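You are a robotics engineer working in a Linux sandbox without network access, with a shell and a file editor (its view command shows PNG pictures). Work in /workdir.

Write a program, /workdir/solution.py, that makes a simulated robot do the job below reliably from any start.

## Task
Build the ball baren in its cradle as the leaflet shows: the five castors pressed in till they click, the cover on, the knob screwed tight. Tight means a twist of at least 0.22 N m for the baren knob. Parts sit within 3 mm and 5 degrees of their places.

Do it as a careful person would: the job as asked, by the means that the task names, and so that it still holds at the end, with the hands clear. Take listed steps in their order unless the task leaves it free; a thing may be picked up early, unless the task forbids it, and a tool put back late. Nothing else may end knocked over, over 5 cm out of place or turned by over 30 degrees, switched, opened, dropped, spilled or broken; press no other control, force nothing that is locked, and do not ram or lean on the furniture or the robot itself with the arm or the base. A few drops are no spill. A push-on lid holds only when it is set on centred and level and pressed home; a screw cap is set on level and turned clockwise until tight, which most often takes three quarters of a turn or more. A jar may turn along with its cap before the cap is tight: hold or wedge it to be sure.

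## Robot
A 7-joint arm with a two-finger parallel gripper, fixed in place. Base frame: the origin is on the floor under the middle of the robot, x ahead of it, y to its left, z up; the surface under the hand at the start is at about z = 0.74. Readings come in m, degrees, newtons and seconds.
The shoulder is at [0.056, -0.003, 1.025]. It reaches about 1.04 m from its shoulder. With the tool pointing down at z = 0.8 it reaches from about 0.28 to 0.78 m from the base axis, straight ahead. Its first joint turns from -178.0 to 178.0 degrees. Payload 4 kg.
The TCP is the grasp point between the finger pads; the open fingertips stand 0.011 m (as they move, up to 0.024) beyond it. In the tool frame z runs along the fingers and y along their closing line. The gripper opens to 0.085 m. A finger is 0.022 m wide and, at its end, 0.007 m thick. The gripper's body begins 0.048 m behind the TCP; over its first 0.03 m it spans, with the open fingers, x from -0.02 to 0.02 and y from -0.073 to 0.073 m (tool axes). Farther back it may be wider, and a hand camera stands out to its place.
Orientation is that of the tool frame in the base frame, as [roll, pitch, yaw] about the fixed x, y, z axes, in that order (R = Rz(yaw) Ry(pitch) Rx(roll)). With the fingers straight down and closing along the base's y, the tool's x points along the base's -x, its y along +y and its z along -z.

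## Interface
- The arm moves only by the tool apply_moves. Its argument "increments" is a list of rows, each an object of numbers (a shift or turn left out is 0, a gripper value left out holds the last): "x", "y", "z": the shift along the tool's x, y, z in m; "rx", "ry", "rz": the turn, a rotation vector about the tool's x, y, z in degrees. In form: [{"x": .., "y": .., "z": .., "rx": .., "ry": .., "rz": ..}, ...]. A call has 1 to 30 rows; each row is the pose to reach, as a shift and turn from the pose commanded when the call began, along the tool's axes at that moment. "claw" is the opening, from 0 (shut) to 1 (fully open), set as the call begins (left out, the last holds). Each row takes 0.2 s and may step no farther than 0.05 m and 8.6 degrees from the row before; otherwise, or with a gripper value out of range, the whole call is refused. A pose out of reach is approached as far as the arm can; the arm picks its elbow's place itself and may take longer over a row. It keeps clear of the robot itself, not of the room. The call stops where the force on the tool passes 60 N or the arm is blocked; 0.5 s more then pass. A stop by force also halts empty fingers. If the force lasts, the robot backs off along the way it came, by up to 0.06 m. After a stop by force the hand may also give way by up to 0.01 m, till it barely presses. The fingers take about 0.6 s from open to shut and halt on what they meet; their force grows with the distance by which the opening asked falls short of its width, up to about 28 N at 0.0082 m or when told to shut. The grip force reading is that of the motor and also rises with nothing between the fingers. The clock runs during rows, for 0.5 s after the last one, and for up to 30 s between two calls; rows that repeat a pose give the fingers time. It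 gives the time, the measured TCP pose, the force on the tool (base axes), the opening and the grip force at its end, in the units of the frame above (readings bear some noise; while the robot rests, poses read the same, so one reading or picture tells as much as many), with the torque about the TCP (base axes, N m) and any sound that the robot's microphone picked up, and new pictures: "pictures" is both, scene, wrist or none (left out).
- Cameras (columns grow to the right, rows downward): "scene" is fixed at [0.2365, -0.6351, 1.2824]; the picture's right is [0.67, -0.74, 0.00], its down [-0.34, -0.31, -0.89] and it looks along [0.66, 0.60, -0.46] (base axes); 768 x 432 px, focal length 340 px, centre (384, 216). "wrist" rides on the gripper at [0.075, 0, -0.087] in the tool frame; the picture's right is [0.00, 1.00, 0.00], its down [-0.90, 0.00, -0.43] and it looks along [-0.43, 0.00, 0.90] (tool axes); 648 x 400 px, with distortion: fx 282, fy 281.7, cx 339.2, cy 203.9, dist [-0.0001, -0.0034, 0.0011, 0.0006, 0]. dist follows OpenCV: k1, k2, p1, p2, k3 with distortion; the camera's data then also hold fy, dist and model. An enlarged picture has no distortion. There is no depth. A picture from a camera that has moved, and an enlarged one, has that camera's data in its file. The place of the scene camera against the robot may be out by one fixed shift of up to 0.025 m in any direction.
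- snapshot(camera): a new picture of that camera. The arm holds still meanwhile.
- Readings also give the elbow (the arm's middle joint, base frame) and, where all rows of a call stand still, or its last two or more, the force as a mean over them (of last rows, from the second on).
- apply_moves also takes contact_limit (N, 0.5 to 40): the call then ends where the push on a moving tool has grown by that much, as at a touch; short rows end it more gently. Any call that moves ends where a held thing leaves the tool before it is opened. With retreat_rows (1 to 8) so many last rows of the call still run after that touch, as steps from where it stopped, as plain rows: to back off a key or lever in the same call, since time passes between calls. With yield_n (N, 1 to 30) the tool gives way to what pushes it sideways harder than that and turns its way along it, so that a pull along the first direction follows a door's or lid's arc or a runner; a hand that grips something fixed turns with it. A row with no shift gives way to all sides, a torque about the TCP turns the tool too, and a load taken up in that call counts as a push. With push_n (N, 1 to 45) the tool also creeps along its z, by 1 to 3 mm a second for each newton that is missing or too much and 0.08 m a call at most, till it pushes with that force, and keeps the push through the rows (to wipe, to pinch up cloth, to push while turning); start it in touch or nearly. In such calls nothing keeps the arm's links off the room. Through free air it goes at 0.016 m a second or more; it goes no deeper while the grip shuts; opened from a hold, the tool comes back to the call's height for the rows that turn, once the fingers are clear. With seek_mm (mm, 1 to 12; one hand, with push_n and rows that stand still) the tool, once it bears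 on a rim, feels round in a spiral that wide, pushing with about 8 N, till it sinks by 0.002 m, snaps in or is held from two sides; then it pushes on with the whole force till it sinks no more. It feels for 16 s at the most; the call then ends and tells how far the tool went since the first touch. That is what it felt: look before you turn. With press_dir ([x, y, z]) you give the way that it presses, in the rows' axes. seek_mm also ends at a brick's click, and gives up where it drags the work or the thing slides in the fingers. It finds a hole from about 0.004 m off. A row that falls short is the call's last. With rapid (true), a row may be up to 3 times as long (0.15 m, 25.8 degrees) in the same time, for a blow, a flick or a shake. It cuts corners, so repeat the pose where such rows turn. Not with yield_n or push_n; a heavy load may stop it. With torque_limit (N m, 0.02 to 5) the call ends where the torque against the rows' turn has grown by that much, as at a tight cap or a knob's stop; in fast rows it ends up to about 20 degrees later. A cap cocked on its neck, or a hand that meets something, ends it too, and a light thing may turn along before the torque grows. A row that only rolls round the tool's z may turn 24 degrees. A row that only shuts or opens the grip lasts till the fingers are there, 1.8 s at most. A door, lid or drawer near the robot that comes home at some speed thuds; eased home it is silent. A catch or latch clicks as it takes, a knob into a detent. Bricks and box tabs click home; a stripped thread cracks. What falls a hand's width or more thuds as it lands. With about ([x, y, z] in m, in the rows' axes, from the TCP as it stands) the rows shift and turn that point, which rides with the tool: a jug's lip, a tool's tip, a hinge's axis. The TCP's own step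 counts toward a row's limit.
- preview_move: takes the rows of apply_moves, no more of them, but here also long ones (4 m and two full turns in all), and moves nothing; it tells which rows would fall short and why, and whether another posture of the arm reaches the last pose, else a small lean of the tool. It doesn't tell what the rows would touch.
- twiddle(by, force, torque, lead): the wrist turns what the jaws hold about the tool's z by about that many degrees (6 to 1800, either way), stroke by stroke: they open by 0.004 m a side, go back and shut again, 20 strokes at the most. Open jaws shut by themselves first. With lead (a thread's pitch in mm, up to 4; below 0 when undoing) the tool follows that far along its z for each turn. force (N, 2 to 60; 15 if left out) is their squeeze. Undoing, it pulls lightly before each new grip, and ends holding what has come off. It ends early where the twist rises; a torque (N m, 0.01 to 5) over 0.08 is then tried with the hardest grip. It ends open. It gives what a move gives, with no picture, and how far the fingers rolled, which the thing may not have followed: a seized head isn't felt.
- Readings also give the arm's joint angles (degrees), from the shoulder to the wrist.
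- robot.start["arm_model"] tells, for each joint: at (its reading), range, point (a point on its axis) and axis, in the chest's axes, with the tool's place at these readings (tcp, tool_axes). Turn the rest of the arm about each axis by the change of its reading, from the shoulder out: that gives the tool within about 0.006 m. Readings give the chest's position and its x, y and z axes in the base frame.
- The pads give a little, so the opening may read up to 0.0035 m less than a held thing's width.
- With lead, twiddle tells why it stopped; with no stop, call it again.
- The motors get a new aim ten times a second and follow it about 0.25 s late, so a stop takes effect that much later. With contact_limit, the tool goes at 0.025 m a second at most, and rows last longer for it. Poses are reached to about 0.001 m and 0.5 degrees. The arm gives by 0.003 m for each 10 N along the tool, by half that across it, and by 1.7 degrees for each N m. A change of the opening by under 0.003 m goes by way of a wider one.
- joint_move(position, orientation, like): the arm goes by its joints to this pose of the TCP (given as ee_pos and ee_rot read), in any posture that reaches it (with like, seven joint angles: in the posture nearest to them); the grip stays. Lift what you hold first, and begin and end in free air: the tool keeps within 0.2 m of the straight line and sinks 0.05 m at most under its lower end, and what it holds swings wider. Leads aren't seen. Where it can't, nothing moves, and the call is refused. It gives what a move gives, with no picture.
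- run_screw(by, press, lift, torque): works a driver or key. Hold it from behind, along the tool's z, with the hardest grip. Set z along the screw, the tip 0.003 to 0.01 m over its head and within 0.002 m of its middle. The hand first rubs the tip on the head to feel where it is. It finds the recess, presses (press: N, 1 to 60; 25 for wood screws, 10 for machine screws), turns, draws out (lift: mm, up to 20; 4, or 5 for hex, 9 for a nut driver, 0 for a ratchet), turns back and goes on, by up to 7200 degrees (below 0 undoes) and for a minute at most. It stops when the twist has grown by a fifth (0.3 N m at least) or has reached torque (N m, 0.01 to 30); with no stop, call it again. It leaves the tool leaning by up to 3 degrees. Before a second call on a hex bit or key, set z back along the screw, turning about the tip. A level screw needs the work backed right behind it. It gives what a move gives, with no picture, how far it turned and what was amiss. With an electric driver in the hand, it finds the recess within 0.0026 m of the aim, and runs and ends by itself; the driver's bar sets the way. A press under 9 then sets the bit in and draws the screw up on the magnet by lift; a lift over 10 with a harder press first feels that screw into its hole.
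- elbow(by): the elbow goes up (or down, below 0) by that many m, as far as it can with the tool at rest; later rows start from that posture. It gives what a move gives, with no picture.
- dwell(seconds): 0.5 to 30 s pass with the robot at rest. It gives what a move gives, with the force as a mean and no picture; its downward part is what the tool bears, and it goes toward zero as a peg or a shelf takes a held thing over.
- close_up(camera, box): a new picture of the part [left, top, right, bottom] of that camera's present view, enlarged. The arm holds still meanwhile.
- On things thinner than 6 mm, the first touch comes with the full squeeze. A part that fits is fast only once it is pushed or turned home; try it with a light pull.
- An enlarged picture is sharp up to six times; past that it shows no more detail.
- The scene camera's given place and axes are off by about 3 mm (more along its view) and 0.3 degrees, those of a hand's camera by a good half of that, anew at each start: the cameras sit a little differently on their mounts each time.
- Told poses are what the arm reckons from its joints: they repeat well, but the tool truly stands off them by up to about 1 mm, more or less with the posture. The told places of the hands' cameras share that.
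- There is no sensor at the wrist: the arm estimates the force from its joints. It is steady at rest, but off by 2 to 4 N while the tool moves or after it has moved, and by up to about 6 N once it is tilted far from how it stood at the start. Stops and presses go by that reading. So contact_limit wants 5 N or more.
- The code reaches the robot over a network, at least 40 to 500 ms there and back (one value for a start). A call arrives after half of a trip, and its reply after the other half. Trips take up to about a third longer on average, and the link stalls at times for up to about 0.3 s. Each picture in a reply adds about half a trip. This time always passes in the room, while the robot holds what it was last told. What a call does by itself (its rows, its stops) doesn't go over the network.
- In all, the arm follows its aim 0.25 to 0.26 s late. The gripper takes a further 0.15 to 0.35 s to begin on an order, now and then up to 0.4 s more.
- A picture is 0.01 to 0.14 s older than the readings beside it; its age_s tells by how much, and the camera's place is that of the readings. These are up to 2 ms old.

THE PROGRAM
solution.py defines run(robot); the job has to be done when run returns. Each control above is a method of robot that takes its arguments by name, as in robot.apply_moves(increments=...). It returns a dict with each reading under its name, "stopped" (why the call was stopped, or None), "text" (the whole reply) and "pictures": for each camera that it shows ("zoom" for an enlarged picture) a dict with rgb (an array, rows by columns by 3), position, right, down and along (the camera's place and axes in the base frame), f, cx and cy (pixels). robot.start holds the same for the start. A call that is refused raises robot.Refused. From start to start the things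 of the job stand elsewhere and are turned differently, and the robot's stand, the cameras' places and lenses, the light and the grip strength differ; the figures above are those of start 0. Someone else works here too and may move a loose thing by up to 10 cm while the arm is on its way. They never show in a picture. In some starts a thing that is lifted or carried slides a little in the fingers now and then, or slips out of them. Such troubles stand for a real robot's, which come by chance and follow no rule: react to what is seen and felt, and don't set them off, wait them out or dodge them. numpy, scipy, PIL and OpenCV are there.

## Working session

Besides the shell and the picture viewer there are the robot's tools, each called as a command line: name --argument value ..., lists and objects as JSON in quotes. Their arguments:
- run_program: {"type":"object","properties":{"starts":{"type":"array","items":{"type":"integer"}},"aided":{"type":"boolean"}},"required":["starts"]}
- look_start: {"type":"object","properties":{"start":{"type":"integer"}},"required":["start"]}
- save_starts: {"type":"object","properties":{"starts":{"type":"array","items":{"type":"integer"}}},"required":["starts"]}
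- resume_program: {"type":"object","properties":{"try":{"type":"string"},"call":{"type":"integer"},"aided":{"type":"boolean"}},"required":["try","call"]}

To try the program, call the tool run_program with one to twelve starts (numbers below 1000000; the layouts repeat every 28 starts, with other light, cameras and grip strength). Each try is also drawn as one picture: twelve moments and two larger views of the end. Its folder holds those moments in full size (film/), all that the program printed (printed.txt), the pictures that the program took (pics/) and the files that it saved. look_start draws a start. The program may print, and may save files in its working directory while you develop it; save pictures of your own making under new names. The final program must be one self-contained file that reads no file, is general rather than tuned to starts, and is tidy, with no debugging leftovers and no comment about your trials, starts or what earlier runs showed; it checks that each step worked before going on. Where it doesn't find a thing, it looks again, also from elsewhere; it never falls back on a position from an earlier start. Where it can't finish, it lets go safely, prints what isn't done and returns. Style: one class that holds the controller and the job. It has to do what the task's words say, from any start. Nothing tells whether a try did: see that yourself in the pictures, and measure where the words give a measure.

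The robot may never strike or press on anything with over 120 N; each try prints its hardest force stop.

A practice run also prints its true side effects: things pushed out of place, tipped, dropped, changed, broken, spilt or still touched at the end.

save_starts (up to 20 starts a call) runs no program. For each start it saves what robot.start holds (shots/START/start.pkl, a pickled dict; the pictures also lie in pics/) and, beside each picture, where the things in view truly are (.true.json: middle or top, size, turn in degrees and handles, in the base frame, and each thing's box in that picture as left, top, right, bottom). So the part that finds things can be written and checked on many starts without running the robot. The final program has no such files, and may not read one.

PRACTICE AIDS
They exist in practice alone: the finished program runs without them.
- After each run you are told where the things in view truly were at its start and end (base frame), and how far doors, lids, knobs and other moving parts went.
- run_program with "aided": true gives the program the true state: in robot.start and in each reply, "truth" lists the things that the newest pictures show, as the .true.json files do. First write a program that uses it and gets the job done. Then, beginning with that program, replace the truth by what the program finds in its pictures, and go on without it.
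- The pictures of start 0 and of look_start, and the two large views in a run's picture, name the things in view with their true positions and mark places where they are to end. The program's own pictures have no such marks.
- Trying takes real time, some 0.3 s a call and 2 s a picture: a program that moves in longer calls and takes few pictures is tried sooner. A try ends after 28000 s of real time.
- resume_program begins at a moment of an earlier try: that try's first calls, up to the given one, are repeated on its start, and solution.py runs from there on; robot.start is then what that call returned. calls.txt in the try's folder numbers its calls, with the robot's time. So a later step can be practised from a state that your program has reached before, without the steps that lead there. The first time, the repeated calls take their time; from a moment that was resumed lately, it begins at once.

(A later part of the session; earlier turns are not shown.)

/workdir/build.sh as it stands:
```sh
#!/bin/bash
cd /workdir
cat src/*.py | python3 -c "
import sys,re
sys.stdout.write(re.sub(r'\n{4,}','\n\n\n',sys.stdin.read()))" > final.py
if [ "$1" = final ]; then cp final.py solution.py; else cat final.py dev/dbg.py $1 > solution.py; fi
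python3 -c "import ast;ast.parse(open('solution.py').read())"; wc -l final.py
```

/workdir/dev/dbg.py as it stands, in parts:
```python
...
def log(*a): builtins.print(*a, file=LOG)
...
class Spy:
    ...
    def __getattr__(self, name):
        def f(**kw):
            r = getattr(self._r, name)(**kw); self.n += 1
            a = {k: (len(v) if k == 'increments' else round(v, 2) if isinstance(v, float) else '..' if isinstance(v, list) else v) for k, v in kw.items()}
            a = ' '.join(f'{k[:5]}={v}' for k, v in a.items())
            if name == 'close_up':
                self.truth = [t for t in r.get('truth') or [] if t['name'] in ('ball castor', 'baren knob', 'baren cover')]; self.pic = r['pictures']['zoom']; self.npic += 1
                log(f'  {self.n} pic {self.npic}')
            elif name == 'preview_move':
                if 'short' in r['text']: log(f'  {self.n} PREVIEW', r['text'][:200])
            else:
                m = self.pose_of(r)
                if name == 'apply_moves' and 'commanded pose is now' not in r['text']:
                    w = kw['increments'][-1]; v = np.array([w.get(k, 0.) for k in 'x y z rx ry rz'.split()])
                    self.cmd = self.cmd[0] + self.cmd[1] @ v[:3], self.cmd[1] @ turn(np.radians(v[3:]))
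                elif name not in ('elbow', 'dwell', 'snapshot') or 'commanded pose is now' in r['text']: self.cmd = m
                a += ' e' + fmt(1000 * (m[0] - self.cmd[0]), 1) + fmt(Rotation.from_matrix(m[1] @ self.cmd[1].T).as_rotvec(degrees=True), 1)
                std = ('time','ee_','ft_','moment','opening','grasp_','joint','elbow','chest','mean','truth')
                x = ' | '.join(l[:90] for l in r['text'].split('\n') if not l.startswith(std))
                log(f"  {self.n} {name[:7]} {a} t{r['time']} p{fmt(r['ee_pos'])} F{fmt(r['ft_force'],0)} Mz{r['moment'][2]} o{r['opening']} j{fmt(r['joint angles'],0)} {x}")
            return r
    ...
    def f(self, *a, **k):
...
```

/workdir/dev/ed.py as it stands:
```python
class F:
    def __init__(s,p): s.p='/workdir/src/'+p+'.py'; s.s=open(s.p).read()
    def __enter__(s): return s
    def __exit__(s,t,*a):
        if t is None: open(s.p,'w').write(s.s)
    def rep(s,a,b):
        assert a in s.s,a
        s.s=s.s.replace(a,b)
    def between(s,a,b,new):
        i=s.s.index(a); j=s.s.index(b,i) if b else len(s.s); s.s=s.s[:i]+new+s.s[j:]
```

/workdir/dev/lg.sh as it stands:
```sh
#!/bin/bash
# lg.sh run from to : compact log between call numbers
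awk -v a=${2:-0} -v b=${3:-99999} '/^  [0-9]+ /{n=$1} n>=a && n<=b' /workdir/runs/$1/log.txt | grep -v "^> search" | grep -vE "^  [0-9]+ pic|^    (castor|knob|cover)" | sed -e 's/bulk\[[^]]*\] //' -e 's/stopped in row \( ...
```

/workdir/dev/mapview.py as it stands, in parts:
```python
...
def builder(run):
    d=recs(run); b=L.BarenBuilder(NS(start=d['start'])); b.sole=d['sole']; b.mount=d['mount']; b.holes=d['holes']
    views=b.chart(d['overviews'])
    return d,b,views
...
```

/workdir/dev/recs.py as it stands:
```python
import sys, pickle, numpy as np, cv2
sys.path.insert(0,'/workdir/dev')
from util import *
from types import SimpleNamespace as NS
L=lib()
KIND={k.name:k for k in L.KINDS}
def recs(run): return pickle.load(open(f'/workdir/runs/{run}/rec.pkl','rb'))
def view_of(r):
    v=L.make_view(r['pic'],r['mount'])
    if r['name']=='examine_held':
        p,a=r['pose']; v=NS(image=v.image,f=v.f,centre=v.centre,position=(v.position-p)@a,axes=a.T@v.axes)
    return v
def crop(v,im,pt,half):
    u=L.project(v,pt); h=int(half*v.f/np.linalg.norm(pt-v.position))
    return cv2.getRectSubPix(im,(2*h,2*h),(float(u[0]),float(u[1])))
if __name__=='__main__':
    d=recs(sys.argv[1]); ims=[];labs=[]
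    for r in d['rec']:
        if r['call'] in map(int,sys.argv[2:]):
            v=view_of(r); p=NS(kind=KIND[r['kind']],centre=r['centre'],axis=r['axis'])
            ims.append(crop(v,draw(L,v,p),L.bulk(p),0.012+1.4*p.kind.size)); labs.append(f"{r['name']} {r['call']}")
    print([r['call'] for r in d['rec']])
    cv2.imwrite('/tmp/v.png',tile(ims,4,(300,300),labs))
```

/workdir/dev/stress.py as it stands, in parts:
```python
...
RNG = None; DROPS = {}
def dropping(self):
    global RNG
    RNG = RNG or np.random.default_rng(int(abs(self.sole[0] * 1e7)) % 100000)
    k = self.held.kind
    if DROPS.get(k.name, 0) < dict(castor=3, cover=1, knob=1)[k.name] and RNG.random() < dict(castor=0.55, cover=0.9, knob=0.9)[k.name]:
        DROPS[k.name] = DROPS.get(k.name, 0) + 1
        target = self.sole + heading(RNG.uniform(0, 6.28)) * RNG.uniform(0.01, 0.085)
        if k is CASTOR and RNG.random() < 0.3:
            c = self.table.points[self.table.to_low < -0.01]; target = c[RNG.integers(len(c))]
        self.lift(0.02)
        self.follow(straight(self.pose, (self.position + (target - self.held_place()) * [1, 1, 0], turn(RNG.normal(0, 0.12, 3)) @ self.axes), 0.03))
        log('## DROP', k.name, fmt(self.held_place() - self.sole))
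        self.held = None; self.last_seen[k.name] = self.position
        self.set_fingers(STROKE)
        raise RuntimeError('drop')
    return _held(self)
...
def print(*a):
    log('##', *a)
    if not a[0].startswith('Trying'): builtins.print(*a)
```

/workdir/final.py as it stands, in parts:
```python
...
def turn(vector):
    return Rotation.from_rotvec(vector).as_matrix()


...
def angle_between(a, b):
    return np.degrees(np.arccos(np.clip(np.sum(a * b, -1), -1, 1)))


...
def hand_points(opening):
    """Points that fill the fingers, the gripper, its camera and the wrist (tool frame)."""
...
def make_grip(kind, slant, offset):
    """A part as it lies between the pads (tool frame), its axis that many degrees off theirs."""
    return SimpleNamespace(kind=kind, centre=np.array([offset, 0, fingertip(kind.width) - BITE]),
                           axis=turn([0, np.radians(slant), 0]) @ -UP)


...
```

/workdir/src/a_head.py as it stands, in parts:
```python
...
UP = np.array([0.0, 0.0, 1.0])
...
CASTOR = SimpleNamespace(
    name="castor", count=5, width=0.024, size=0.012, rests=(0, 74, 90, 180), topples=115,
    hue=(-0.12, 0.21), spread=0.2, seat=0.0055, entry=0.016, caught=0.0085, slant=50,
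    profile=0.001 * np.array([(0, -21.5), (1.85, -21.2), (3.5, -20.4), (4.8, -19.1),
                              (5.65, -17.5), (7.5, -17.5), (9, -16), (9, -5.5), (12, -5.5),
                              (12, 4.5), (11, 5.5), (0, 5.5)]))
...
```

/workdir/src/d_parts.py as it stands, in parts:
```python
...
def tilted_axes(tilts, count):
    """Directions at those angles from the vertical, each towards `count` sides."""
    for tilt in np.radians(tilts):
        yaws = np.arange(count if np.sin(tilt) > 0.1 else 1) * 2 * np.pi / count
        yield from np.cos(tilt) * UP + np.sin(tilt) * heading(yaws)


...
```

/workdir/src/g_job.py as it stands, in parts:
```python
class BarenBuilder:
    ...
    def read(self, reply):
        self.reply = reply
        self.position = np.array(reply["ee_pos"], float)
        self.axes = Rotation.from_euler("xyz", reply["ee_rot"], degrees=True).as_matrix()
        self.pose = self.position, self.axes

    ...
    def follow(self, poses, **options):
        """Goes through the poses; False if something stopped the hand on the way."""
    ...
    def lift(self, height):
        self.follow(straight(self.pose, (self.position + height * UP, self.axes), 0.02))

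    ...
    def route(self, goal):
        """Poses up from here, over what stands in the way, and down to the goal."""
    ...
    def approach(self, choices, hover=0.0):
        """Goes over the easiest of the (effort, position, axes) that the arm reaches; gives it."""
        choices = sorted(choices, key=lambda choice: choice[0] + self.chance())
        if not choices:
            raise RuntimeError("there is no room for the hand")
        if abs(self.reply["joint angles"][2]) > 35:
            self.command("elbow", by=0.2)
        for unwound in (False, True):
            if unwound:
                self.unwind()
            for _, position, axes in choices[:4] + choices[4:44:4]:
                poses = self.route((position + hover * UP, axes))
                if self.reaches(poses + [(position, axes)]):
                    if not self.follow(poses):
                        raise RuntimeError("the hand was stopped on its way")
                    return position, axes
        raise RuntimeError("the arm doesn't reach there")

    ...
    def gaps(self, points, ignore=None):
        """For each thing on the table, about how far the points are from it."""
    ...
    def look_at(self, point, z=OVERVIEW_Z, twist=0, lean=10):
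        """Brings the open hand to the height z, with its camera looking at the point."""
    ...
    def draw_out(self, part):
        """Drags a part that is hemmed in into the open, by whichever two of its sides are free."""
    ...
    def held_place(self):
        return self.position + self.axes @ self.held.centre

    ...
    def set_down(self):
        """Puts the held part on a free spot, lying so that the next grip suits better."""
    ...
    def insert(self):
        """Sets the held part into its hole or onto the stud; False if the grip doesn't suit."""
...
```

View /workdir/runs/018_start69/film.png

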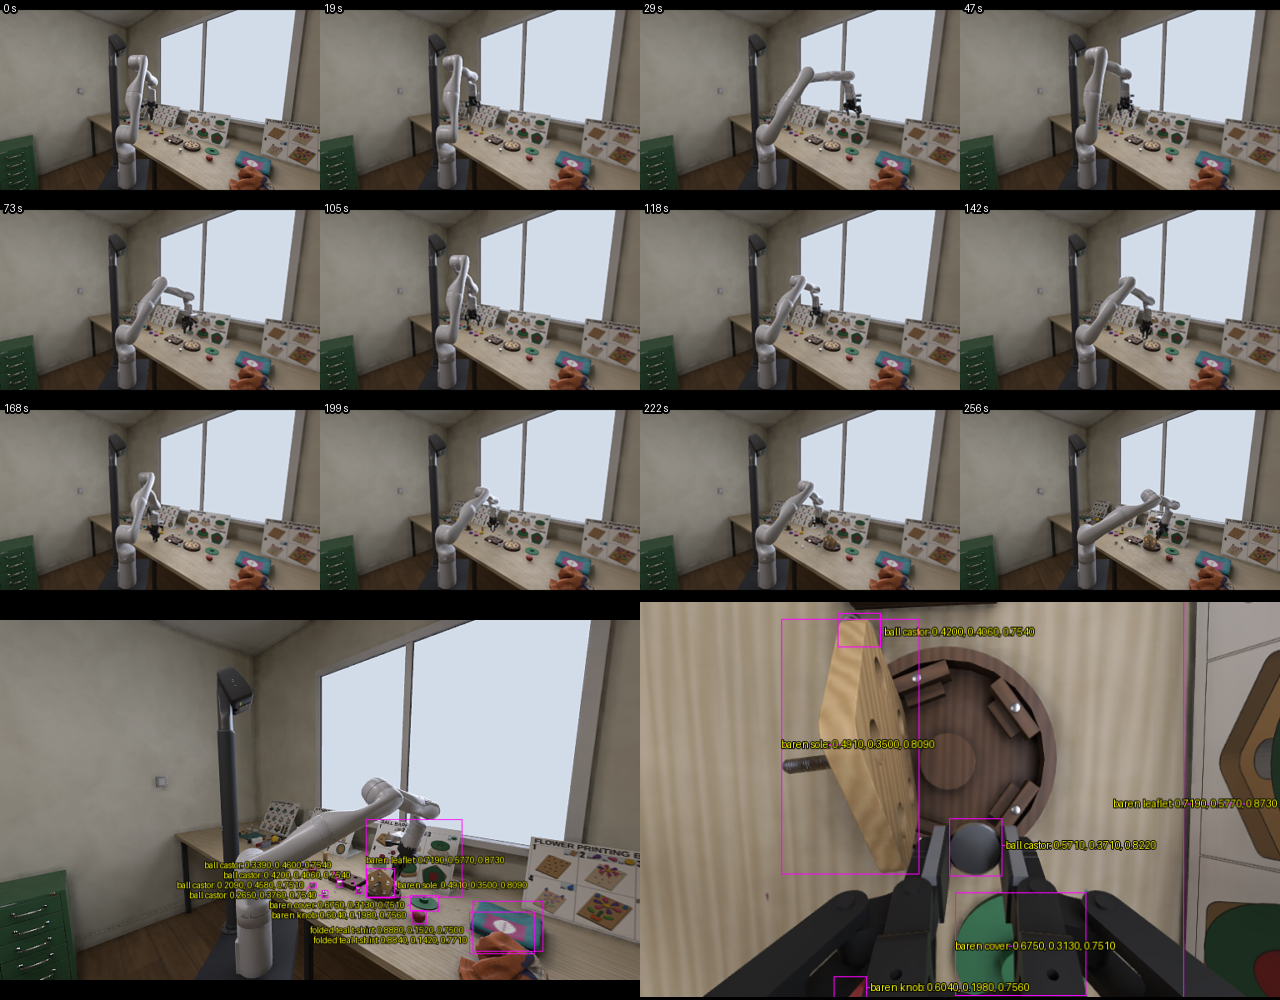

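```bash
cd /workdir && cat > /tmp/e.py <<'EOF'
import sys; sys.path.insert(0,'dev')
from ed import F
with F('g_job') as f:
    f.rep("tilted_axes({*kind.rests, kind.topples}, 12)", "tilted_axes(sorted({*kind.rests, kind.topples}), 12)")
    f.rep("""        room = np.min(list(self.gaps(middle + shifts)), 0) - part.kind.size
""", """        hand = self.position + hand_points(opening) @ self.axes.T
        room = np.minimum(np.min(list(self.gaps(middle + shifts)), 0) - part.kind.size,
                          np.min(list(self.gaps(hand + shifts[:, :, None])), (0, 3)))
""")
EOF
python3 /tmp/e.py
python3 - <<'EOF'
s=open('/workdir/dev/stress.py').read()
a=s.index("        self.lift(0.02)"); b=s.index("        log('## DROP'")
s=s[:a]+"""        near = np.linalg.norm((target - self.sole)[:2]) < 0.05 + k.size
        up = (0.05 if near else 0.02) if k is CASTOR else 0.02
        self.lift(0.02)
        self.follow(self.route((self.position + (target - self.held_place()) * [1, 1, 0] + (up - 0.02) * UP, turn(RNG.normal(0, 0.12, 3)) @ self.axes)))
"""+s[b:]
s=s.replace("castor=3","castor=2").replace("castor=0.55","castor=0.4")
open('/workdir/dev/stress.py','w').write(s)
EOF
cat dev/stress.py; cat dev/mapview.py; for s in 60 62 64 65; do echo == $s; grep -n -B9 "didn't get the castor squarely" runs/018_start$s/log.txt | grep -vE "pic" | sed -e 's/ e\[[^]]*\]\[[^]]*\]//' | cut -c1-170; done
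```

```text
# deliberate drops over the assembly and the rack, to exercise the recovery
_held = BarenBuilder.examine_held
RNG = None; DROPS = {}
def dropping(self):
    global RNG
    RNG = RNG or np.random.default_rng(int(abs(self.sole[0] * 1e7)) % 100000)
    k = self.held.kind
    if DROPS.get(k.name, 0) < dict(castor=2, cover=1, knob=1)[k.name] and RNG.random() < dict(castor=0.4, cover=0.9, knob=0.9)[k.name]:
        DROPS[k.name] = DROPS.get(k.name, 0) + 1
        target = self.sole + heading(RNG.uniform(0, 6.28)) * RNG.uniform(0.01, 0.085)
        if k is CASTOR and RNG.random() < 0.3:
            c = self.table.points[self.table.to_low < -0.01]; target = c[RNG.integers(len(c))]
        near = np.linalg.norm((target - self.sole)[:2]) < 0.05 + k.size
        up = (0.05 if near else 0.02) if k is CASTOR else 0.02
        self.lift(0.02)
        self.follow(self.route((self.position + (target - self.held_place()) * [1, 1, 0] + (up - 0.02) * UP, turn(RNG.normal(0, 0.12, 3)) @ self.axes)))
        log('## DROP', k.name, fmt(self.held_place() - self.sole))
        self.held = None; self.last_seen[k.name] = self.position
        self.set_fingers(STROKE)
        raise RuntimeError('drop')
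    return _held(self)
BarenBuilder.examine_held = dropping
def print(*a):
    log('##', *a)
    if not a[0].startswith('Trying'): builtins.print(*a)
import sys; sys.path.insert(0,'/workdir/dev')
from recs import *
def builder(run):
    d=recs(run); b=L.BarenBuilder(NS(start=d['start'])); b.sole=d['sole']; b.mount=d['mount']; b.holes=d['holes']
    views=b.chart(d['overviews'])
    return d,b,views
if __name__=='__main__':
  ims=[]
  for run in sys.argv[1:]:
    d,b,views=builder(run)
    seen=[]
    for r in d['rec']:
        if r['name']=='examine_held': break
        if r['truth'] and np.linalg.norm((r['truth'][0]['centre']-r['centre'])[:2])<0.02: b.remember(NS(kind=KIND[r['kind']],centre=r['centre'],axis=r['axis']))
    c=np.append(b.sole[:2],0.76); T=[L.top_view(v,c,0.3,0.001) for v in views]
    import warnings; warnings.simplefilter('ignore')
    im=np.nan_to_num(np.nanmedian([t[0] for t in T],0)); im=np.clip(im-20,0,255).astype(np.uint8)[:,:,::-1].copy()
    for m,col in ((b.table.to_low,(0,255,0)),(b.table.to_tall,(0,0,255))):
        k=(L.map_value(b.table,m,T[0][1])<0).astype(np.uint8)
        cv2.drawContours(im,cv2.findContours(k,cv2.RETR_LIST,cv2.CHAIN_APPROX_NONE)[0],-1,col,1)
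    ims.append(im[::-1,::-1])
  cv2.imwrite('/tmp/v.png',tile(ims,2))
== 60
237-   truth [0.209, 0.701, 0.754] 0 tool [0.0397 -0.0002 0.1477]
238-   -> castor c[0.2089 0.7003 0.7602] bulk[0.2088 0.7003 0.7522] a[0.00 0.00 1.00] s0.87
239-  185 apply_m incre=1 claw=0.38 t322.9 p[0.1885 0.6046 0.8705] F[-2 -1 0] Mz-0.14 o0.032 j[77 37 -2 95 2 23 -2] 
240-  186 apply_m incre=6 t324.9 p[0.2121 0.6966 0.8187] F[-1 -2 0] Mz0.01 o0.032 j[66 62 -20 51 7 58 43] 
241-  187 apply_m incre=1 t325.9 p[0.2116 0.6952 0.8198] F[-1 -1 -0] Mz-0.01 o0.032 j[66 62 -20 52 7 58 42] 
242-  188 apply_m incre=1 t326.9 p[0.2111 0.6957 0.8193] F[-2 -2 -0] Mz0.01 o0.032 j[66 62 -19 52 8 58 42] 
243-  189 apply_m incre=14 conta=8 t330.5 p[0.2109 0.6960 0.7794] F[-0 1 -1] Mz0.02 o0.032 j[66 64 -19 53 8 54 42] 
244-  190 apply_m incre=1 claw=0.18 t331.9 p[0.2110 0.6958 0.7793] F[-0 1 -0] Mz0.0 o0.0148 j[66 64 -19 53 8 54 42] 
245-  191 apply_m incre=1 claw=0.38 t333.3 p[0.2110 0.6958 0.7793] F[-0 1 -1] Mz0.01 o0.032 j[66 64 -19 53 8 54 42] 
246:## Trying again: the fingers didn't get the castor squarely.
== 62
185-> examine castor c[0.5622 0.5444 0.7615] bulk[0.5622 0.5444 0.7535] a[-0.00 -0.00 1.00] s0.85 call 141
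187-   truth [0.562, 0.544, 0.754] 0 tool [-0.0207 0.0005 0.0948]
188-   -> castor c[0.5619 0.5441 0.7615] bulk[0.5619 0.5441 0.7535] a[-0.00 -0.00 1.00] s0.85
189-  143 apply_m incre=1 claw=0.38 t260.9 p[0.5578 0.5419 0.8505] F[0 -1 1] Mz0.06 o0.0315 j[54 59 12 49 -8 58 -12] 
190-  144 apply_m incre=2 t262.1 p[0.5574 0.5412 0.8198] F[1 -0 3] Mz0.09 o0.0315 j[53 60 12 52 -8 54 -12] 
191-  145 apply_m incre=13 conta=8 t265.6 p[0.5576 0.5415 0.7812] F[0 0 2] Mz0.09 o0.0315 j[53 63 11 53 -8 50 -12] 
192-  146 apply_m incre=1 claw=0.18 t267.0 p[0.5576 0.5415 0.7813] F[-0 0 2] Mz0.06 o0.0145 j[53 63 11 53 -8 50 -12] 
193-  147 apply_m incre=1 claw=0.38 t268.7 p[0.5576 0.5415 0.7813] F[0 1 2] Mz0.06 o0.0315 j[53 63 11 53 -8 50 -12] 
194:## Trying again: the fingers didn't get the castor squarely.
== 64
200-   truth [0.777, -0.092, 0.754] 0 tool [-0.0215 -0.0006 0.0952]
201-   -> castor c[0.7778 -0.0918 0.7615] bulk[0.7778 -0.0918 0.7535] a[-0.00 0.00 1.00] s0.86
202-  155 apply_m incre=1 claw=0.38 t225.1 p[0.7730 -0.0931 0.8519] F[0 -2 -1] Mz0.09 o0.0315 j[-15 57 -13 54 7 56 15] 
203-  156 apply_m incre=2 t226.2 p[0.7721 -0.0919 0.8200] F[-0 -3 -2] Mz0.13 o0.0315 j[-14 58 -12 57 8 51 14] 
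204-  157 apply_m incre=1 t227.0 p[0.7727 -0.0924 0.8208] F[-1 -2 -2] Mz0.1 o0.0315 j[-15 58 -13 56 7 51 15] 
205-  158 apply_m incre=14 conta=8 t230.3 p[0.7723 -0.0931 0.7809] F[1 -2 0] Mz0.2 o0.0315 j[-15 61 -12 58 8 47 15] 
206-  159 apply_m incre=1 claw=0.18 t231.5 p[0.7727 -0.0931 0.7814] F[0 -2 -0] Mz0.16 o0.0147 j[-15 61 -12 58 8 47 15] 
207-  160 apply_m incre=1 claw=0.38 t232.7 p[0.7727 -0.0930 0.7815] F[1 -2 -0] Mz0.15 o0.0315 j[-15 61 -12 58 8 47 15] 
208:## Trying again: the fingers didn't get the castor squarely.
== 65
164-> examine castor c[0.5102 0.2709 0.7615] bulk[0.5102 0.2709 0.7535] a[0.00 0.00 1.00] s0.88 call 137
166-   truth [0.51, 0.271, 0.754] 0 tool [-0.0086 0.0003 0.0955]
167-   -> castor c[0.5104 0.2710 0.7615] bulk[0.5105 0.2710 0.7535] a[-0.00 -0.00 1.00] s0.80
168-  139 apply_m incre=1 claw=0.38 t249.6 p[0.5064 0.2694 0.8499] F[-1 0 0] Mz0.05 o0.0325 j[31 36 -0 96 1 41 -1] 
169-  140 apply_m incre=2 t250.8 p[0.5086 0.2694 0.8215] F[-1 0 -0] Mz-0.07 o0.0325 j[30 39 -1 97 1 37 -1] 
170-  141 apply_m incre=14 conta=8 t254.4 p[0.5089 0.2698 0.7808] F[-0 -0 2] Mz0.1 o0.0325 j[31 43 -0 98 1 31 -1] 
171-  142 apply_m incre=1 claw=0.18 t255.9 p[0.5086 0.2697 0.7805] F[-0 1 2] Mz0.09 o0.0143 j[31 43 -0 98 1 31 -1] 
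172-  143 apply_m incre=1 claw=0.38 t257.3 p[0.5086 0.2697 0.7806] F[-0 0 2] Mz0.08 o0.0325 j[31 43 -0 98 1 31 -1] 
173:## Trying again: the fingers didn't get the castor squarely.
```

```bash
cd /workdir && ./build.sh dev/stress.py && cat > dev/fake.py <<'EOF'
import sys; sys.path.insert(0,'/workdir/dev')
from mapview import *
from scipy.spatial.transform import Rotation as R
import time
class Fake:
    class Refused(Exception): pass
    def __init__(s, start):
        s.start=start; s.p=np.array(start['ee_pos'],float); s.R=R.from_euler('xyz',start['ee_rot'],degrees=True).as_matrix(); s.o=0.085; s.stop=0
    def rep(s): return {'ee_pos':s.p.tolist(),'ee_rot':R.from_matrix(s.R).as_euler('xyz',degrees=True).tolist(),'opening':max(s.o,s.stop),'text':'','stopped':None,'joint angles':[0]*7,'moment':[0,0,0]}
    def apply_moves(s,increments,claw=None,**k):
        assert len(increments)<=30
        w=increments[-1]; v=np.array([w.get(k,0.) for k in 'x y z rx ry rz'.split()])
        s.p=s.p+s.R@v[:3]; s.R=s.R@L.turn(np.radians(v[3:]))
        if claw is not None: s.o=claw*0.085
        return s.rep()
    def preview_move(s,**k): return {'text':'ok'}
def fake(run):
    d,b,v=builder(run); b.robot=Fake(d['start']); return d,b
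if __name__=='__main__':
    d,b=fake('018_start56')
    b.look_at(b.sole)
    for kind,slants in ((L.CASTOR,(0,70,106,150,180)),(L.KNOB,(20,60,90,150,180)),(L.COVER,(25,))):
        for sl in slants:
            b.loose=[]; b.held=L.make_grip(kind,sl,0); b.robot.stop=kind.width; t=time.time()
            b.set_down(); p=b.loose[0]
            print(kind.name,sl,p.centre.round(3),round(float(L.angle_between(p.axis,L.UP))),round(float(L.angle_between(b.axes[:,2],-L.UP))),round(time.time()-t,1))
    b.robot.stop=0
    p=NS(kind=L.CASTOR,centre=b.sole+[0.0,0.02,0.012],axis=np.array([1.,0,0])); b.loose=[p]; t=time.time()
    b.draw_out(p); print(b.position-b.sole,time.time()-t)
EOF
python3 dev/fake.py
```

```text
1223 final.pyTraceback (most recent call last):
  File "/workdir/dev/fake.py", line 21, in <module>
    b.look_at(b.sole)
    ~~~~~~~~~^^^^^^^^
  File "/workdir/src/g_job.py", line 197, in look_at
    self.approach(self.rate(positions, axes, STROKE, ((leans - lean) / 20) ** 2 + upright, hover=0))
    ~~~~~~~~~~~~~^^^^^^^^^^^^^^^^^^^^^^^^^^^^^^^^^^^^^^^^^^^^^^^^^^^^^^^^^^^^^^^^^^^^^^^^^^^^^^^^^^^
  File "/workdir/src/g_job.py", line 119, in approach
    self.command("elbow", by=0.2)
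    ~~~~~~~~~~~~^^^^^^^^^^^^^^^^^
  File "/workdir/src/g_job.py", line 31, in command
    self.read(getattr(self.robot, control)(**arguments))
              ~~~~~~~^^^^^^^^^^^^^^^^^^^^^
AttributeError: 'Fake' object has no attribute 'elbow'
```

```bash
cd /workdir && sed -i "s/    def preview_move(s,\*\*k)/    def elbow(s,**k): return s.rep()\n    def preview_move(s,**k)/" dev/fake.py && python3 dev/fake.py
```

```text
castor 0 [ 0.384 -0.27   0.76 ] 0 0 1.3
castor 70 [ 0.384 -0.27   0.752] 74 4 6.1
castor 106 [ 0.384 -0.27   0.752] 74 32 6.6
castor 150 [ 0.384 -0.27   0.752] 115 35 2.4
castor 180 [ 0.384 -0.27   0.744] 180 0 1.2
knob 20 [ 0.384 -0.27   0.756] 0 20 0.4
knob 60 [ 0.384 -0.27   0.761] 90 31 4.2
knob 90 [ 0.384 -0.27   0.761] 90 0 4.7
knob 150 [ 0.384 -0.27   0.755] 180 30 0.5
knob 180 [ 0.384 -0.27   0.755] 180 0 0.4
cover 25 [ 0.384 -0.27   0.753] 0 25 0.3
[-0.05130127 -0.005       0.03507006] 0.13977742195129395
```

run_program --starts '[56,57,58,60,61,62,63,64,65,69]' --aided true

```text
start 56: the program ran to its end; ended at 1274 s after 679 calls; force stops 0; side effects: none; picture: runs/019_start56/film.png
truly, at the start (base frame, m): baren cover middle [0.617, -0.32, 0.751], turned 99.0 degrees; ball castor middle [0.689, 0.045, 0.754], turned -115.0 degrees; ball castor middle [0.637, 0.197, 0.754], turned 177.0 degrees; ball castor middle [0.408, -0.079, 0.754], turned 120.0 degrees; ball castor middle [0.709, -0.101, 0.754], turned -26.0 degrees; ball castor middle [0.457, -0.096, 0.754], turned -134.0 degrees; baren knob middle [0.515, -0.207, 0.756], turned 154.0 degrees; baren sole middle [0.6, -0.1, 0.784], turned -90.0 degrees
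truly, at the end (base frame, m): baren cover middle [0.595, -0.1, 0.788], turned 129.0 degrees; baren knob middle [0.595, -0.1, 0.816], turned 146.0 degrees; baren sole middle [0.6, -0.1, 0.784], turned -91.0 degrees; baren leaflet middle [0.905, 0.016, 0.873], turned -105.0 degrees
The baren is built and its knob is tight.

start 57: the program ran to its end; ended at 1054 s after 529 calls; force stops 0; side effects: none; picture: runs/019_start57/film.png
truly, at the start (base frame, m): baren cover middle [0.587, 0.299, 0.751], turned -36.0 degrees; ball castor middle [0.165, 0.513, 0.754], turned -160.0 degrees; ball castor middle [0.153, 0.612, 0.754], turned -14.0 degrees; ball castor middle [0.321, 0.357, 0.754], turned 171.0 degrees; ball castor middle [0.251, 0.357, 0.754], turned -141.0 degrees; ball castor middle [0.248, 0.444, 0.754], turned 86.0 degrees; baren knob middle [0.445, 0.276, 0.756], turned -134.0 degrees
truly, at the end (base frame, m): baren cover middle [0.456, 0.456, 0.788], turned 4.0 degrees; baren knob middle [0.456, 0.456, 0.816], turned -121.0 degrees; baren sole middle [0.46, 0.459, 0.784], turned -46.0 degrees; baren leaflet middle [0.593, 0.699, 0.873], turned -62.0 degrees
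The baren is built and its knob is tight.

start 58: the program ran to its end; ended at 758 s after 386 calls; force stops 0; side effects: none; picture: runs/019_start58/film.png
truly, at the start (base frame, m): baren cover middle [0.53, -0.384, 0.751], turned 72.0 degrees; ball castor middle [0.405, 0.055, 0.754], turned 47.0 degrees; ball castor middle [0.442, 0.115, 0.754], turned 158.0 degrees; ball castor middle [0.466, -0.106, 0.754], turned -152.0 degrees; ball castor middle [0.693, -0.115, 0.754], turned 132.0 degrees; ball castor middle [0.404, -0.138, 0.754], turned 139.0 degrees; baren knob middle [0.686, -0.351, 0.756], turned 165.0 degrees; baren sole middle [0.6, -0.2, 0.784], turned -90.0 degrees; orange t-shirt middle [0.425, -0.656, 0.772], its own corners (two of the hem, then the upper outer ends) [[0.457, -0.677, 0.741], [0.457, -0.658, 0.743], [0.41, -0.565, 0.741], [0.489, -0.717, 0.746]], the middle of its top edge [0.314, -0.69, 0.744], 21% lying open
truly, at the end (base frame, m): baren cover middle [0.595, -0.2, 0.788], turned 38.0 degrees; baren knob middle [0.595, -0.2, 0.816], turned 155.0 degrees; baren sole middle [0.6, -0.2, 0.784], turned -91.0 degrees; baren leaflet middle [0.881, -0.167, 0.873], turned -80.0 degrees
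The baren is built and its knob is tight.

start 60: the program ran to its end; ended at 959 s after 452 calls; force stops 0; side effects: none; picture: runs/019_start60/film.png
truly, at the start (base frame, m): baren cover middle [0.554, 0.358, 0.751], turned -38.0 degrees; ball castor middle [0.288, 0.386, 0.754], turned -137.0 degrees; ball castor middle [0.433, 0.596, 0.754], turned -143.0 degrees; ball castor middle [0.261, 0.456, 0.754], turned -140.0 degrees; ball castor middle [0.209, 0.701, 0.754], turned 52.0 degrees; ball castor middle [0.362, 0.713, 0.754], turned 43.0 degrees; baren knob middle [0.372, 0.339, 0.756], turned 132.0 degrees; baren sole middle [0.46, 0.46, 0.784], turned -45.0 degrees
truly, at the end (base frame, m): baren cover middle [0.457, 0.456, 0.788], turned 2.0 degrees; baren knob middle [0.456, 0.456, 0.816], turned 113.0 degrees; baren sole middle [0.46, 0.459, 0.784], turned -46.0 degrees; baren leaflet middle [0.607, 0.734, 0.873], turned -34.0 degrees
The baren is built and its knob is tight.

start 61: the program ran to its end; ended at 1010 s after 602 calls; force stops 0; side effects: none; picture: runs/019_start61/film.png
truly, at the start (base frame, m): baren cover middle [0.671, 0.247, 0.751], turned 139.0 degrees; ball castor middle [0.267, 0.537, 0.754], turned 24.0 degrees; ball castor middle [0.638, 0.483, 0.754], turned 113.0 degrees; ball castor middle [0.538, 0.472, 0.754], turned -133.0 degrees; ball castor middle [0.436, 0.552, 0.754], turned 148.0 degrees; ball castor middle [0.636, 0.421, 0.754], turned 131.0 degrees; baren knob middle [0.444, 0.261, 0.756], turned 160.0 degrees; baren sole middle [0.566, 0.353, 0.784], turned -45.0 degrees; orange t-shirt middle [0.764, -0.093, 0.772], its own corners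 (two of the hem, then the upper outer ends) [[0.802, -0.085, 0.741], [0.789, -0.072, 0.743], [0.689, -0.04, 0.741], [0.853, -0.091, 0.746]], the middle of its top edge [0.709, -0.195, 0.744], 21% lying open; folded teal t-shirt middle [0.919, 0.106, 0.771], turned -44.0 degrees
truly, at the end (base frame, m): baren cover middle [0.562, 0.35, 0.788], turned 145.0 degrees; baren knob middle [0.531, 0.129, 0.763], turned -90.0 degrees; baren sole middle [0.566, 0.354, 0.784], turned -45.0 degrees; baren leaflet middle [0.717, 0.599, 0.873], turned -47.0 degrees
Not done, still to be fitted: 1 knob(s).

start 62: the program ran to its end; ended at 1202 s after 581 calls; force stops 0; side effects: none; picture: runs/019_start62/film.png
truly, at the start (base frame, m): baren cover middle [0.633, 0.26, 0.751], turned 170.0 degrees; ball castor middle [0.247, 0.48, 0.754], turned 119.0 degrees; ball castor middle [0.511, 0.508, 0.754], turned -5.0 degrees; ball castor middle [0.562, 0.544, 0.754], turned 178.0 degrees; ball castor middle [0.194, 0.452, 0.754], turned -162.0 degrees; ball castor middle [0.487, 0.605, 0.754], turned -81.0 degrees; baren knob middle [0.563, 0.035, 0.756], turned -60.0 degrees; diamond pattern ring middle [0.209, 0.64, 0.748], turned -31.0 degrees; striped ring middle [0.148, 0.7, 0.748], turned -51.0 degrees; ribbed ring middle [0.265, 0.696, 0.748], turned -57.0 degrees; end disc middle [0.205, 0.757, 0.745], turned -45.0 degrees; roller arbor middle [0.113, 0.82, 0.847], turned -45.0 degrees; roller handle middle [0.283, 0.771, 0.77], turned 135.0 degrees
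truly, at the end (base frame, m): baren cover middle [0.527, 0.385, 0.788], turned -127.0 degrees; baren knob middle [0.527, 0.385, 0.816], turned 175.0 degrees; baren sole middle [0.53, 0.389, 0.784], turned -46.0 degrees; baren leaflet middle [0.658, 0.686, 0.873], turned -36.0 degrees
The baren is built and its knob is tight.

start 63: the program ran to its end; ended at 1458 s after 1064 calls; force stops 0; side effects: baren castor1 on the floor; picture: runs/019_start63/film.png
truly, at the start (base frame, m): baren cover middle [0.418, -0.304, 0.751], turned 176.0 degrees; ball castor middle [0.612, 0.002, 0.754], turned -48.0 degrees; ball castor middle [0.355, -0.01, 0.754], turned 150.0 degrees; ball castor middle [0.664, 0.108, 0.754], turned 121.0 degrees; ball castor middle [0.359, -0.117, 0.754], turned -116.0 degrees; ball castor middle [0.422, -0.13, 0.754], turned -18.0 degrees; baren knob middle [0.376, -0.417, 0.756], turned 173.0 degrees; baren sole middle [0.55, -0.15, 0.784], turned -90.0 degrees; orange t-shirt middle [0.375, -0.606, 0.772], its own corners (two of the hem, then the upper outer ends) [[0.407, -0.628, 0.741], [0.407, -0.608, 0.743], [0.359, -0.516, 0.741], [0.439, -0.668, 0.746]], the middle of its top edge [0.264, -0.64, 0.744], 21% lying open
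truly, at the end (base frame, m): baren cover middle [0.418, -0.304, 0.751], turned 176.0 degrees; ball castor middle [0.583, -0.15, 0.764], turned -60.0 degrees; ball castor middle [0.557, -0.186, 0.764], turned 21.0 degrees; ball castor middle [0.514, -0.172, 0.764], turned 2.0 degrees; ball castor middle [0.557, -0.114, 0.764], turned -88.0 degrees; baren knob middle [0.376, -0.417, 0.756], turned 173.0 degrees; baren sole middle [0.55, -0.15, 0.784], turned -90.0 degrees; baren leaflet middle [0.899, -0.121, 0.873], turned -86.0 degrees
Not done, still to be fitted: 1 castor(s), 1 cover(s), 1 knob(s).

start 64: the program ran to its end; ended at 907 s after 468 calls; force stops 0; side effects: none; picture: runs/019_start64/film.png
truly, at the start (base frame, m): baren cover middle [0.49, -0.3, 0.751], turned -151.0 degrees; ball castor middle [0.777, -0.092, 0.754], turned 146.0 degrees; ball castor middle [0.44, 0.202, 0.754], turned -73.0 degrees; ball castor middle [0.593, -0.052, 0.754], turned -80.0 degrees; ball castor middle [0.728, -0.057, 0.754], turned 83.0 degrees; ball castor middle [0.473, -0.005, 0.754], turned 172.0 degrees; baren knob middle [0.773, -0.18, 0.756], turned 106.0 degrees; orange t-shirt middle [0.425, -0.606, 0.772], its own corners (two of the hem, then the upper outer ends) [[0.457, -0.627, 0.741], [0.457, -0.608, 0.743], [0.409, -0.515, 0.741], [0.489, -0.667, 0.746]], the middle of its top edge [0.314, -0.64, 0.744], 21% lying open
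truly, at the end (base frame, m): baren cover middle [0.596, -0.149, 0.788], turned -142.0 degrees; baren knob middle [0.595, -0.15, 0.816], turned -114.0 degrees; baren sole middle [0.6, -0.15, 0.784], turned -91.0 degrees
The baren is built and its knob is tight.

start 65: the program ran to its end; ended at 990 s after 453 calls; force stops 0; side effects: none; picture: runs/019_start65/film.png
truly, at the start (base frame, m): baren cover middle [0.364, -0.18, 0.751], turned -86.0 degrees; ball castor middle [0.51, 0.271, 0.754], turned 79.0 degrees; ball castor middle [0.632, 0.109, 0.754], turned -147.0 degrees; ball castor middle [0.711, 0.204, 0.754], turned 105.0 degrees; ball castor middle [0.365, 0.115, 0.754], turned -58.0 degrees; ball castor middle [0.631, 0.197, 0.754], turned 150.0 degrees; baren knob middle [0.513, -0.172, 0.756], turned -25.0 degrees; diamond pattern ring middle [0.5, 0.355, 0.748], turned -76.0 degrees; ribbed ring middle [0.58, 0.355, 0.748], turned -102.0 degrees; roller handle middle [0.645, 0.395, 0.77], turned 90.0 degrees; striped ring middle [0.5, 0.44, 0.748], turned -96.0 degrees; end disc middle [0.58, 0.44, 0.745], turned -90.0 degrees; baren sole middle [0.55, -0.05, 0.784], turned -90.0 degrees; roller arbor middle [0.56, 0.55, 0.847], turned -90.0 degrees; baren leaflet middle [0.778, -0.051, 0.873], turned -88.0 degrees
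truly, at the end (base frame, m): baren cover middle [0.545, -0.05, 0.788], turned -20.0 degrees; baren knob middle [0.545, -0.05, 0.816], turned 12.0 degrees; baren sole middle [0.55, -0.05, 0.784], turned -91.0 degrees; baren leaflet middle [0.778, -0.051, 0.873], turned -88.0 degrees
The baren is built and its knob is tight.

start 69: the program ran to its end; ended at 1142 s after 644 calls; force stops 0; side effects: none; picture: runs/019_start69/film.png
truly, at the start (base frame, m): baren cover middle [0.675, 0.313, 0.751], turned 73.0 degrees; ball castor middle [0.457, 0.625, 0.754], turned -171.0 degrees; ball castor middle [0.412, 0.307, 0.754], turned -27.0 degrees; ball castor middle [0.339, 0.46, 0.754], turned -34.0 degrees; ball castor middle [0.2, 0.468, 0.754], turned -162.0 degrees; baren knob middle [0.604, 0.198, 0.756], turned -74.0 degrees; diamond pattern ring middle [0.209, 0.64, 0.748], turned -31.0 degrees; striped ring middle [0.148, 0.7, 0.748], turned -51.0 degrees; ribbed ring middle [0.265, 0.696, 0.748], turned -57.0 degrees; end disc middle [0.205, 0.757, 0.745], turned -45.0 degrees; baren sole middle [0.53, 0.389, 0.784], turned -45.0 degrees; roller handle middle [0.283, 0.771, 0.77], turned 135.0 degrees; roller arbor middle [0.113, 0.82, 0.847], turned -45.0 degrees
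truly, at the end (base frame, m): baren cover middle [0.527, 0.385, 0.788], turned -58.0 degrees; baren knob middle [0.527, 0.385, 0.816], turned -72.0 degrees; baren sole middle [0.53, 0.389, 0.784], turned -46.0 degrees; baren leaflet middle [0.719, 0.577, 0.873], turned -43.0 degrees
The baren is built and its knob is tight.
```

```bash
cd /workdir; for s in 56 57 58 60 61 62 63 64 65 69; do echo "=== $s"; W=120 dev/lg.sh 019_start$s 80 9999 | grep -E "^##|left the|^> (set_down|draw)" | sed -e 's/## Trying again: //' | grep -v "^drop" | uniq -c | tail -32 | cut -c5-; done
```

```text
=== 56
  1 the fingers didn't get the castor squarely.
  1 ## DROP castor [0.0193 0.0160 0.0867]
  1 ## DROP castor [0.0043 -0.0113 0.0904]
  1 the castor needs another grip.
  1 > set_down call 229
  1 the castor lies otherwise than was thought.
  1 the castor needs another grip.
  1 > set_down call 252
  1 > draw_out castor c[0.5816 -0.1383 0.7772] a[-0.46 -0.89 -0.01] s0.73 call 291
  1 the castor had to be drawn into the open.
  1 ## DROP cover [0.0051 0.0315 0.0949]
  3 the cover lies otherwise than was thought.
  3 the cover isn't where it was.
  1 the cover lies otherwise than was thought.
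  1 the cover isn't where it was.
  1 the fingers didn't get the cover squarely.
  1 the cover isn't where it was.
  1 the cover lies otherwise than was thought.
  1 the fingers met something on their way to the cover.
  1 > draw_out cover c[0.5920 -0.1007 0.7968] a[0.04 0.00 1.00] s0.70 call 537
  1 the cover had to be drawn into the open.
  1 the cover lies otherwise than was thought.
  1 ## DROP knob [-0.0116 0.0348 0.0987]
  1 ## The baren is built and its knob is tight.
=== 57
  3 the arm fell short of its aim.
  1 > set_down call 109
  1 ## DROP castor [0.0114 -0.0138 0.0862]
  1 the fingers didn't get the castor squarely.
  1 the castor needs another grip.
  1 > set_down call 240
  1 the castor needs another grip.
  1 > set_down call 281
  1 the castor lies otherwise than was thought.
  1 ## DROP cover [0.0093 -0.0481 0.0949]
  1 ## DROP knob [0.0127 0.0053 0.0974]
  1 the knob needs another grip.
  1 > set_down call 401
  1 the knob needs another grip.
  1 > set_down call 423
  1 the knob lies otherwise than was thought.
  1 the knob needs another grip.
  1 > set_down call 452
  1 the knob lies otherwise than was thought.
  1 the knob needs another grip.
  1 > set_down call 472
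  1 ## The baren is built and its knob is tight.
=== 58
  1 ## DROP castor [-0.0436 -0.0692 0.0550]
  1 ## DROP castor [0.0261 0.2201 0.0558]
  1 ## DROP cover [-0.0619 0.0598 0.0947]
  1 the knob needs another grip.
  1 > set_down call 313
  1 ## The baren is built and its knob is tight.
=== 60
  1 ## DROP castor [0.0556 0.0568 0.0548]
  1 ## DROP castor [-0.0205 0.0407 0.0854]
  1 the fingers didn't get the castor squarely.
  1 the castor needs another grip.
  1 > set_down call 242
  1 the castor needs another grip.
  1 > set_down call 280
  1 ## DROP cover [-0.0097 0.0639 0.0958]
  1 ## The baren is built and its knob is tight.
=== 61
  1 the knob needs another grip.
  1 > set_down call 389
  1 the knob needs another grip.
  1 > set_down call 404
  1 the knob lies otherwise than was thought.
  1 the knob needs another grip.
  1 > set_down call 427
  1 the knob lies otherwise than was thought.
  1 the knob needs another grip.
  1 > set_down call 447
  1 the knob needs another grip.
  1 > set_down call 463
  1 the knob lies otherwise than was thought.
  1 the knob needs another grip.
  1 > set_down call 484
  1 the knob lies otherwise than was thought.
  1 the knob needs another grip.
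  1 > set_down call 504
  1 the knob lies otherwise than was thought.
  1 the knob needs another grip.
  1 > set_down call 524
  1 the knob lies otherwise than was thought.
  1 the knob needs another grip.
  1 > set_down call 544
  1 the knob needs another grip.
  1 > set_down call 559
  1 the knob needs another grip.
  1 > set_down call 574
  1 the knob needs another grip.
  1 > set_down call 589
  1 the knob lies otherwise than was thought.
  1 ## Not done, still to be fitted: 1 knob(s).
=== 62
  1 ## DROP castor [-0.0508 0.0039 0.0853]
  1 ## DROP castor [0.0480 -0.0662 0.0564]
  1 the castor needs another grip.
  1 > set_down call 226
  2 the castor slipped out of the fingers.
  1 the castor needs another grip.
  1 > set_down call 268
  1 the castor lies otherwise than was thought.
  3 the castor isn't where it was.
  1 ## DROP cover [-0.0423 0.0517 0.0954]
  1 ## DROP knob [0.0070 -0.0242 0.0962]
  1 the knob turns without getting tight.
  1 > draw_out knob c[0.5332 0.3895 0.8087] a[0.99 0.13 -0.04] s0.65 call 507
  1 the knob had to be drawn into the open.
  2 the knob lies otherwise than was thought.
  1 the knob isn't where it was.
  1 ## The baren is built and its knob is tight.
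=== 63
  1 ## DROP castor [-0.0344 0.2136 0.0552]
  1 ## DROP castor [-0.0646 0.0224 0.0571]
  1 the castor isn't where it was.
  3 no castor is to be seen.
  1 ## Not done, still to be fitted: 1 castor(s), 1 cover(s), 1 knob(s).
=== 64
  1 ## DROP castor [-0.0152 -0.0039 0.0857]
  1 ## DROP castor [0.0029 0.2217 0.0577]
  1 the castor slipped out of the fingers.
  1 the castor lies otherwise than was thought.
  1 the castor needs another grip.
  1 > set_down call 266
  1 the castor slipped out of the fingers.
  1 the castor needs another grip.
  1 > set_down call 286
  1 ## DROP cover [-0.0134 0.0123 0.0952]
  1 the knob needs another grip.
  1 > set_down call 370
  1 ## DROP knob [-0.0077 0.0356 0.0982]
  1 ## The baren is built and its knob is tight.
=== 65
  1 ## DROP castor [-0.0559 -0.0346 0.0572]
  1 ## DROP castor [0.0247 -0.0033 0.0852]
  1 the castor needs another grip.
  1 > set_down call 244
  1 the castor lies otherwise than was thought.
  1 the castor needs another grip.
  1 > set_down call 271
  1 the castor lies otherwise than was thought.
  1 ## DROP cover [-0.0684 0.0125 0.0952]
  1 ## DROP knob [-0.0076 -0.0418 0.0981]
  1 ## The baren is built and its knob is tight.
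=== 69
  1 the castor slipped out of the fingers.
  1 ## DROP castor [0.0012 -0.0210 0.0855]
  1 the castor needs another grip.
  1 > set_down call 241
  1 the castor slipped out of the fingers.
 21 the castor isn't where it was.
  1 the fingers didn't get the cover squarely.
  1 ## DROP cover [0.0405 -0.0515 0.0952]
  1 ## The baren is built and its knob is tight.
```

```bash
cd /workdir && echo == 57; W=220 dev/lg.sh 019_start57 100 112 | head -24; echo == 61; W=130 dev/lg.sh 019_start61 340 520 | grep -E "^##|->|truth|was|now|^> (set_down|draw)" | head -70
```

```text
== 57
  100 1 t136.8 p[0.2484 0.4435 0.8221] F[-1 0 0] Mz-0.26 o0.0316 j[64 38 -4 97 3 45 -3] 
  101 14 conta=8 t140.3 p[0.2484 0.4434 0.7813] F[1 1 0] Mz-0.07 o0.0316 j[64 43 -4 98 4 39 -4] 
  102 1 claw=0.18 t141.5 p[0.2485 0.4434 0.7813] F[1 0 -0] Mz-0.13 o0.0242 j[64 43 -4 98 4 39 -4] 
  103 3 t142.7 p[0.2481 0.4431 0.8217] F[-1 -1 -0] Mz-0.29 o0.0242 j[64 38 -4 97 4 44 -4] 
> insert call 103
  105 11 t145.9 p[0.4831 0.4824 0.8202] F[-2 -0 -0] Mz-0.08 o0.0242 j[49 57 1 57 -0 66 2] 
  106 2 t146.9 p[0.4827 0.4822 0.8404] F[-2 -1 0] Mz-0.19 o0.0242 j[49 55 0 56 -0 68 2] 
  107 22 t149.8 p[0.4415 0.6114 0.8392] F[-1 0 -0] Mz-0.21 o0.0242 j[58 79 4 2 -5 99 -7] REACH: row 7 (row 7: joint 4 at its end (1 is at 
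## Trying again: the arm fell short of its aim.
  108 3 t152.0 p[0.4400 0.6099 0.8661] F[-1 0 0] Mz-0.26 o0.0242 j[58 77 14 2 -15 102 -7] REACH: row 3 (row 3: joint 4 at its end (1 is at 
## Trying again: the arm fell short of its aim.
  109 3 t154.0 p[0.4388 0.6080 0.8846] F[-1 -1 0] Mz-0.28 o0.0242 j[58 76 19 2 -19 102 -7] REACH: row 2 (row 2: joint 4 at its end (1 is at 
## Trying again: the arm fell short of its aim.
> set_down call 109
  111 19 t161.2 p[0.4660 0.1244 0.8059] F[-0 -1 0] Mz-0.14 o0.0242 j[34 36 25 110 -24 39 15] 
  112 18 conta=5 t165.6 p[0.4663 0.1250 0.7813] F[-1 0 1] Mz-0.15 o0.0242 j[33 39 23 111 -25 35 17] STOP18 
== 61
   truth [0.431, 0.2, 0.763] 90 tool [-0.0014 -0.0004 0.0874]
   -> knob c[0.4310 0.2014 0.7625] a[0.52 0.85 0.00] s0.92
## Trying again: the knob needs another grip.
> set_down call 351
   truth [0.411, 0.217, 0.763] 90 tool [0.0041 0.0012 0.0886]
   -> knob c[0.4099 0.2178 0.7625] a[0.47 0.88 0.00] s0.91
## Trying again: the knob lies otherwise than was thought.
   truth [0.411, 0.217, 0.763] 90 tool [0.0262 -0.0105 0.0808]
   -> knob c[0.4106 0.2178 0.7625] a[0.47 0.88 0.00] s0.88
## Trying again: the knob needs another grip.
> set_down call 373
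   truth [0.451, 0.161, 0.763] 90 tool [0.0079 -0.0237 0.0845]
   -> knob c[0.4507 0.1612 0.7625] a[0.86 -0.51 0.00] s0.91
## Trying again: the knob needs another grip.
> set_down call 389
   truth [0.413, 0.221, 0.763] 90 tool [0.0188 0.0010 0.0842]
   -> knob c[0.4131 0.2215 0.7625] a[0.00 1.00 0.00] s0.91
## Trying again: the knob needs another grip.
> set_down call 404
   truth [0.54, 0.16, 0.763] 90 tool [0.0007 -0.0083 0.0876]
   -> knob c[0.5397 0.1605 0.7625] a[0.01 1.00 0.00] s0.89
## Trying again: the knob lies otherwise than was thought.
   truth [0.54, 0.16, 0.763] 90 tool [0.0262 0.0004 0.0825]
   -> knob c[0.5400 0.1605 0.7625] a[0.01 1.00 0.00] s0.91
## Trying again: the knob needs another grip.
> set_down call 427
   truth [0.454, 0.155, 0.763] 90 tool [0.0087 -0.0061 0.0861]
   -> knob c[0.4540 0.1554 0.7625] a[0.87 0.50 0.00] s0.93
## Trying again: the knob lies otherwise than was thought.
   truth [0.454, 0.155, 0.763] 90 tool [0.0082 -0.0230 0.0820]
   -> knob c[0.4542 0.1554 0.7625] a[0.86 0.50 0.00] s0.91
## Trying again: the knob needs another grip.
> set_down call 447
   truth [0.372, 0.259, 0.763] 90 tool [0.0155 -0.0228 0.0816]
   -> knob c[0.3720 0.2598 0.7625] a[0.47 0.88 0.00] s0.91
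## Trying again: the knob needs another grip.
> set_down call 463
   truth [0.368, 0.262, 0.763] 90 tool [-0.0099 0.0077 0.0870]
   -> knob c[0.3680 0.2628 0.7625] a[0.50 0.87 0.00] s0.88
## Trying again: the knob lies otherwise than was thought.
   truth [0.368, 0.262, 0.763] 90 tool [0.0166 0.0129 0.0835]
   -> knob c[0.3680 0.2627 0.7625] a[0.50 0.86 0.00] s0.88
## Trying again: the knob needs another grip.
> set_down call 484
   truth [0.478, 0.17, 0.763] 90 tool [-0.0092 0.0127 0.0896]
   -> knob c[0.4775 0.1714 0.7625] a[0.86 0.51 0.00] s0.89
## Trying again: the knob lies otherwise than was thought.
   truth [0.478, 0.17, 0.763] 90 tool [0.0267 -0.0110 0.0812]
   -> knob c[0.4776 0.1714 0.7625] a[0.86 0.51 0.00] s0.90
## Trying again: the knob needs another grip.
> set_down call 504
   truth [0.412, 0.21, 0.763] 90 tool [0.0092 -0.0015 0.0887]
   -> knob c[0.4120 0.2108 0.7625] a[1.00 -0.01 0.00] s0.91
## Trying again: the knob lies otherwise than was thought.
   truth [0.412, 0.21, 0.763] 90 tool [0.0090 -0.0123 0.0853]
   -> knob c[0.4117 0.2107 0.7625] a[1.00 -0.02 0.00] s0.90
```

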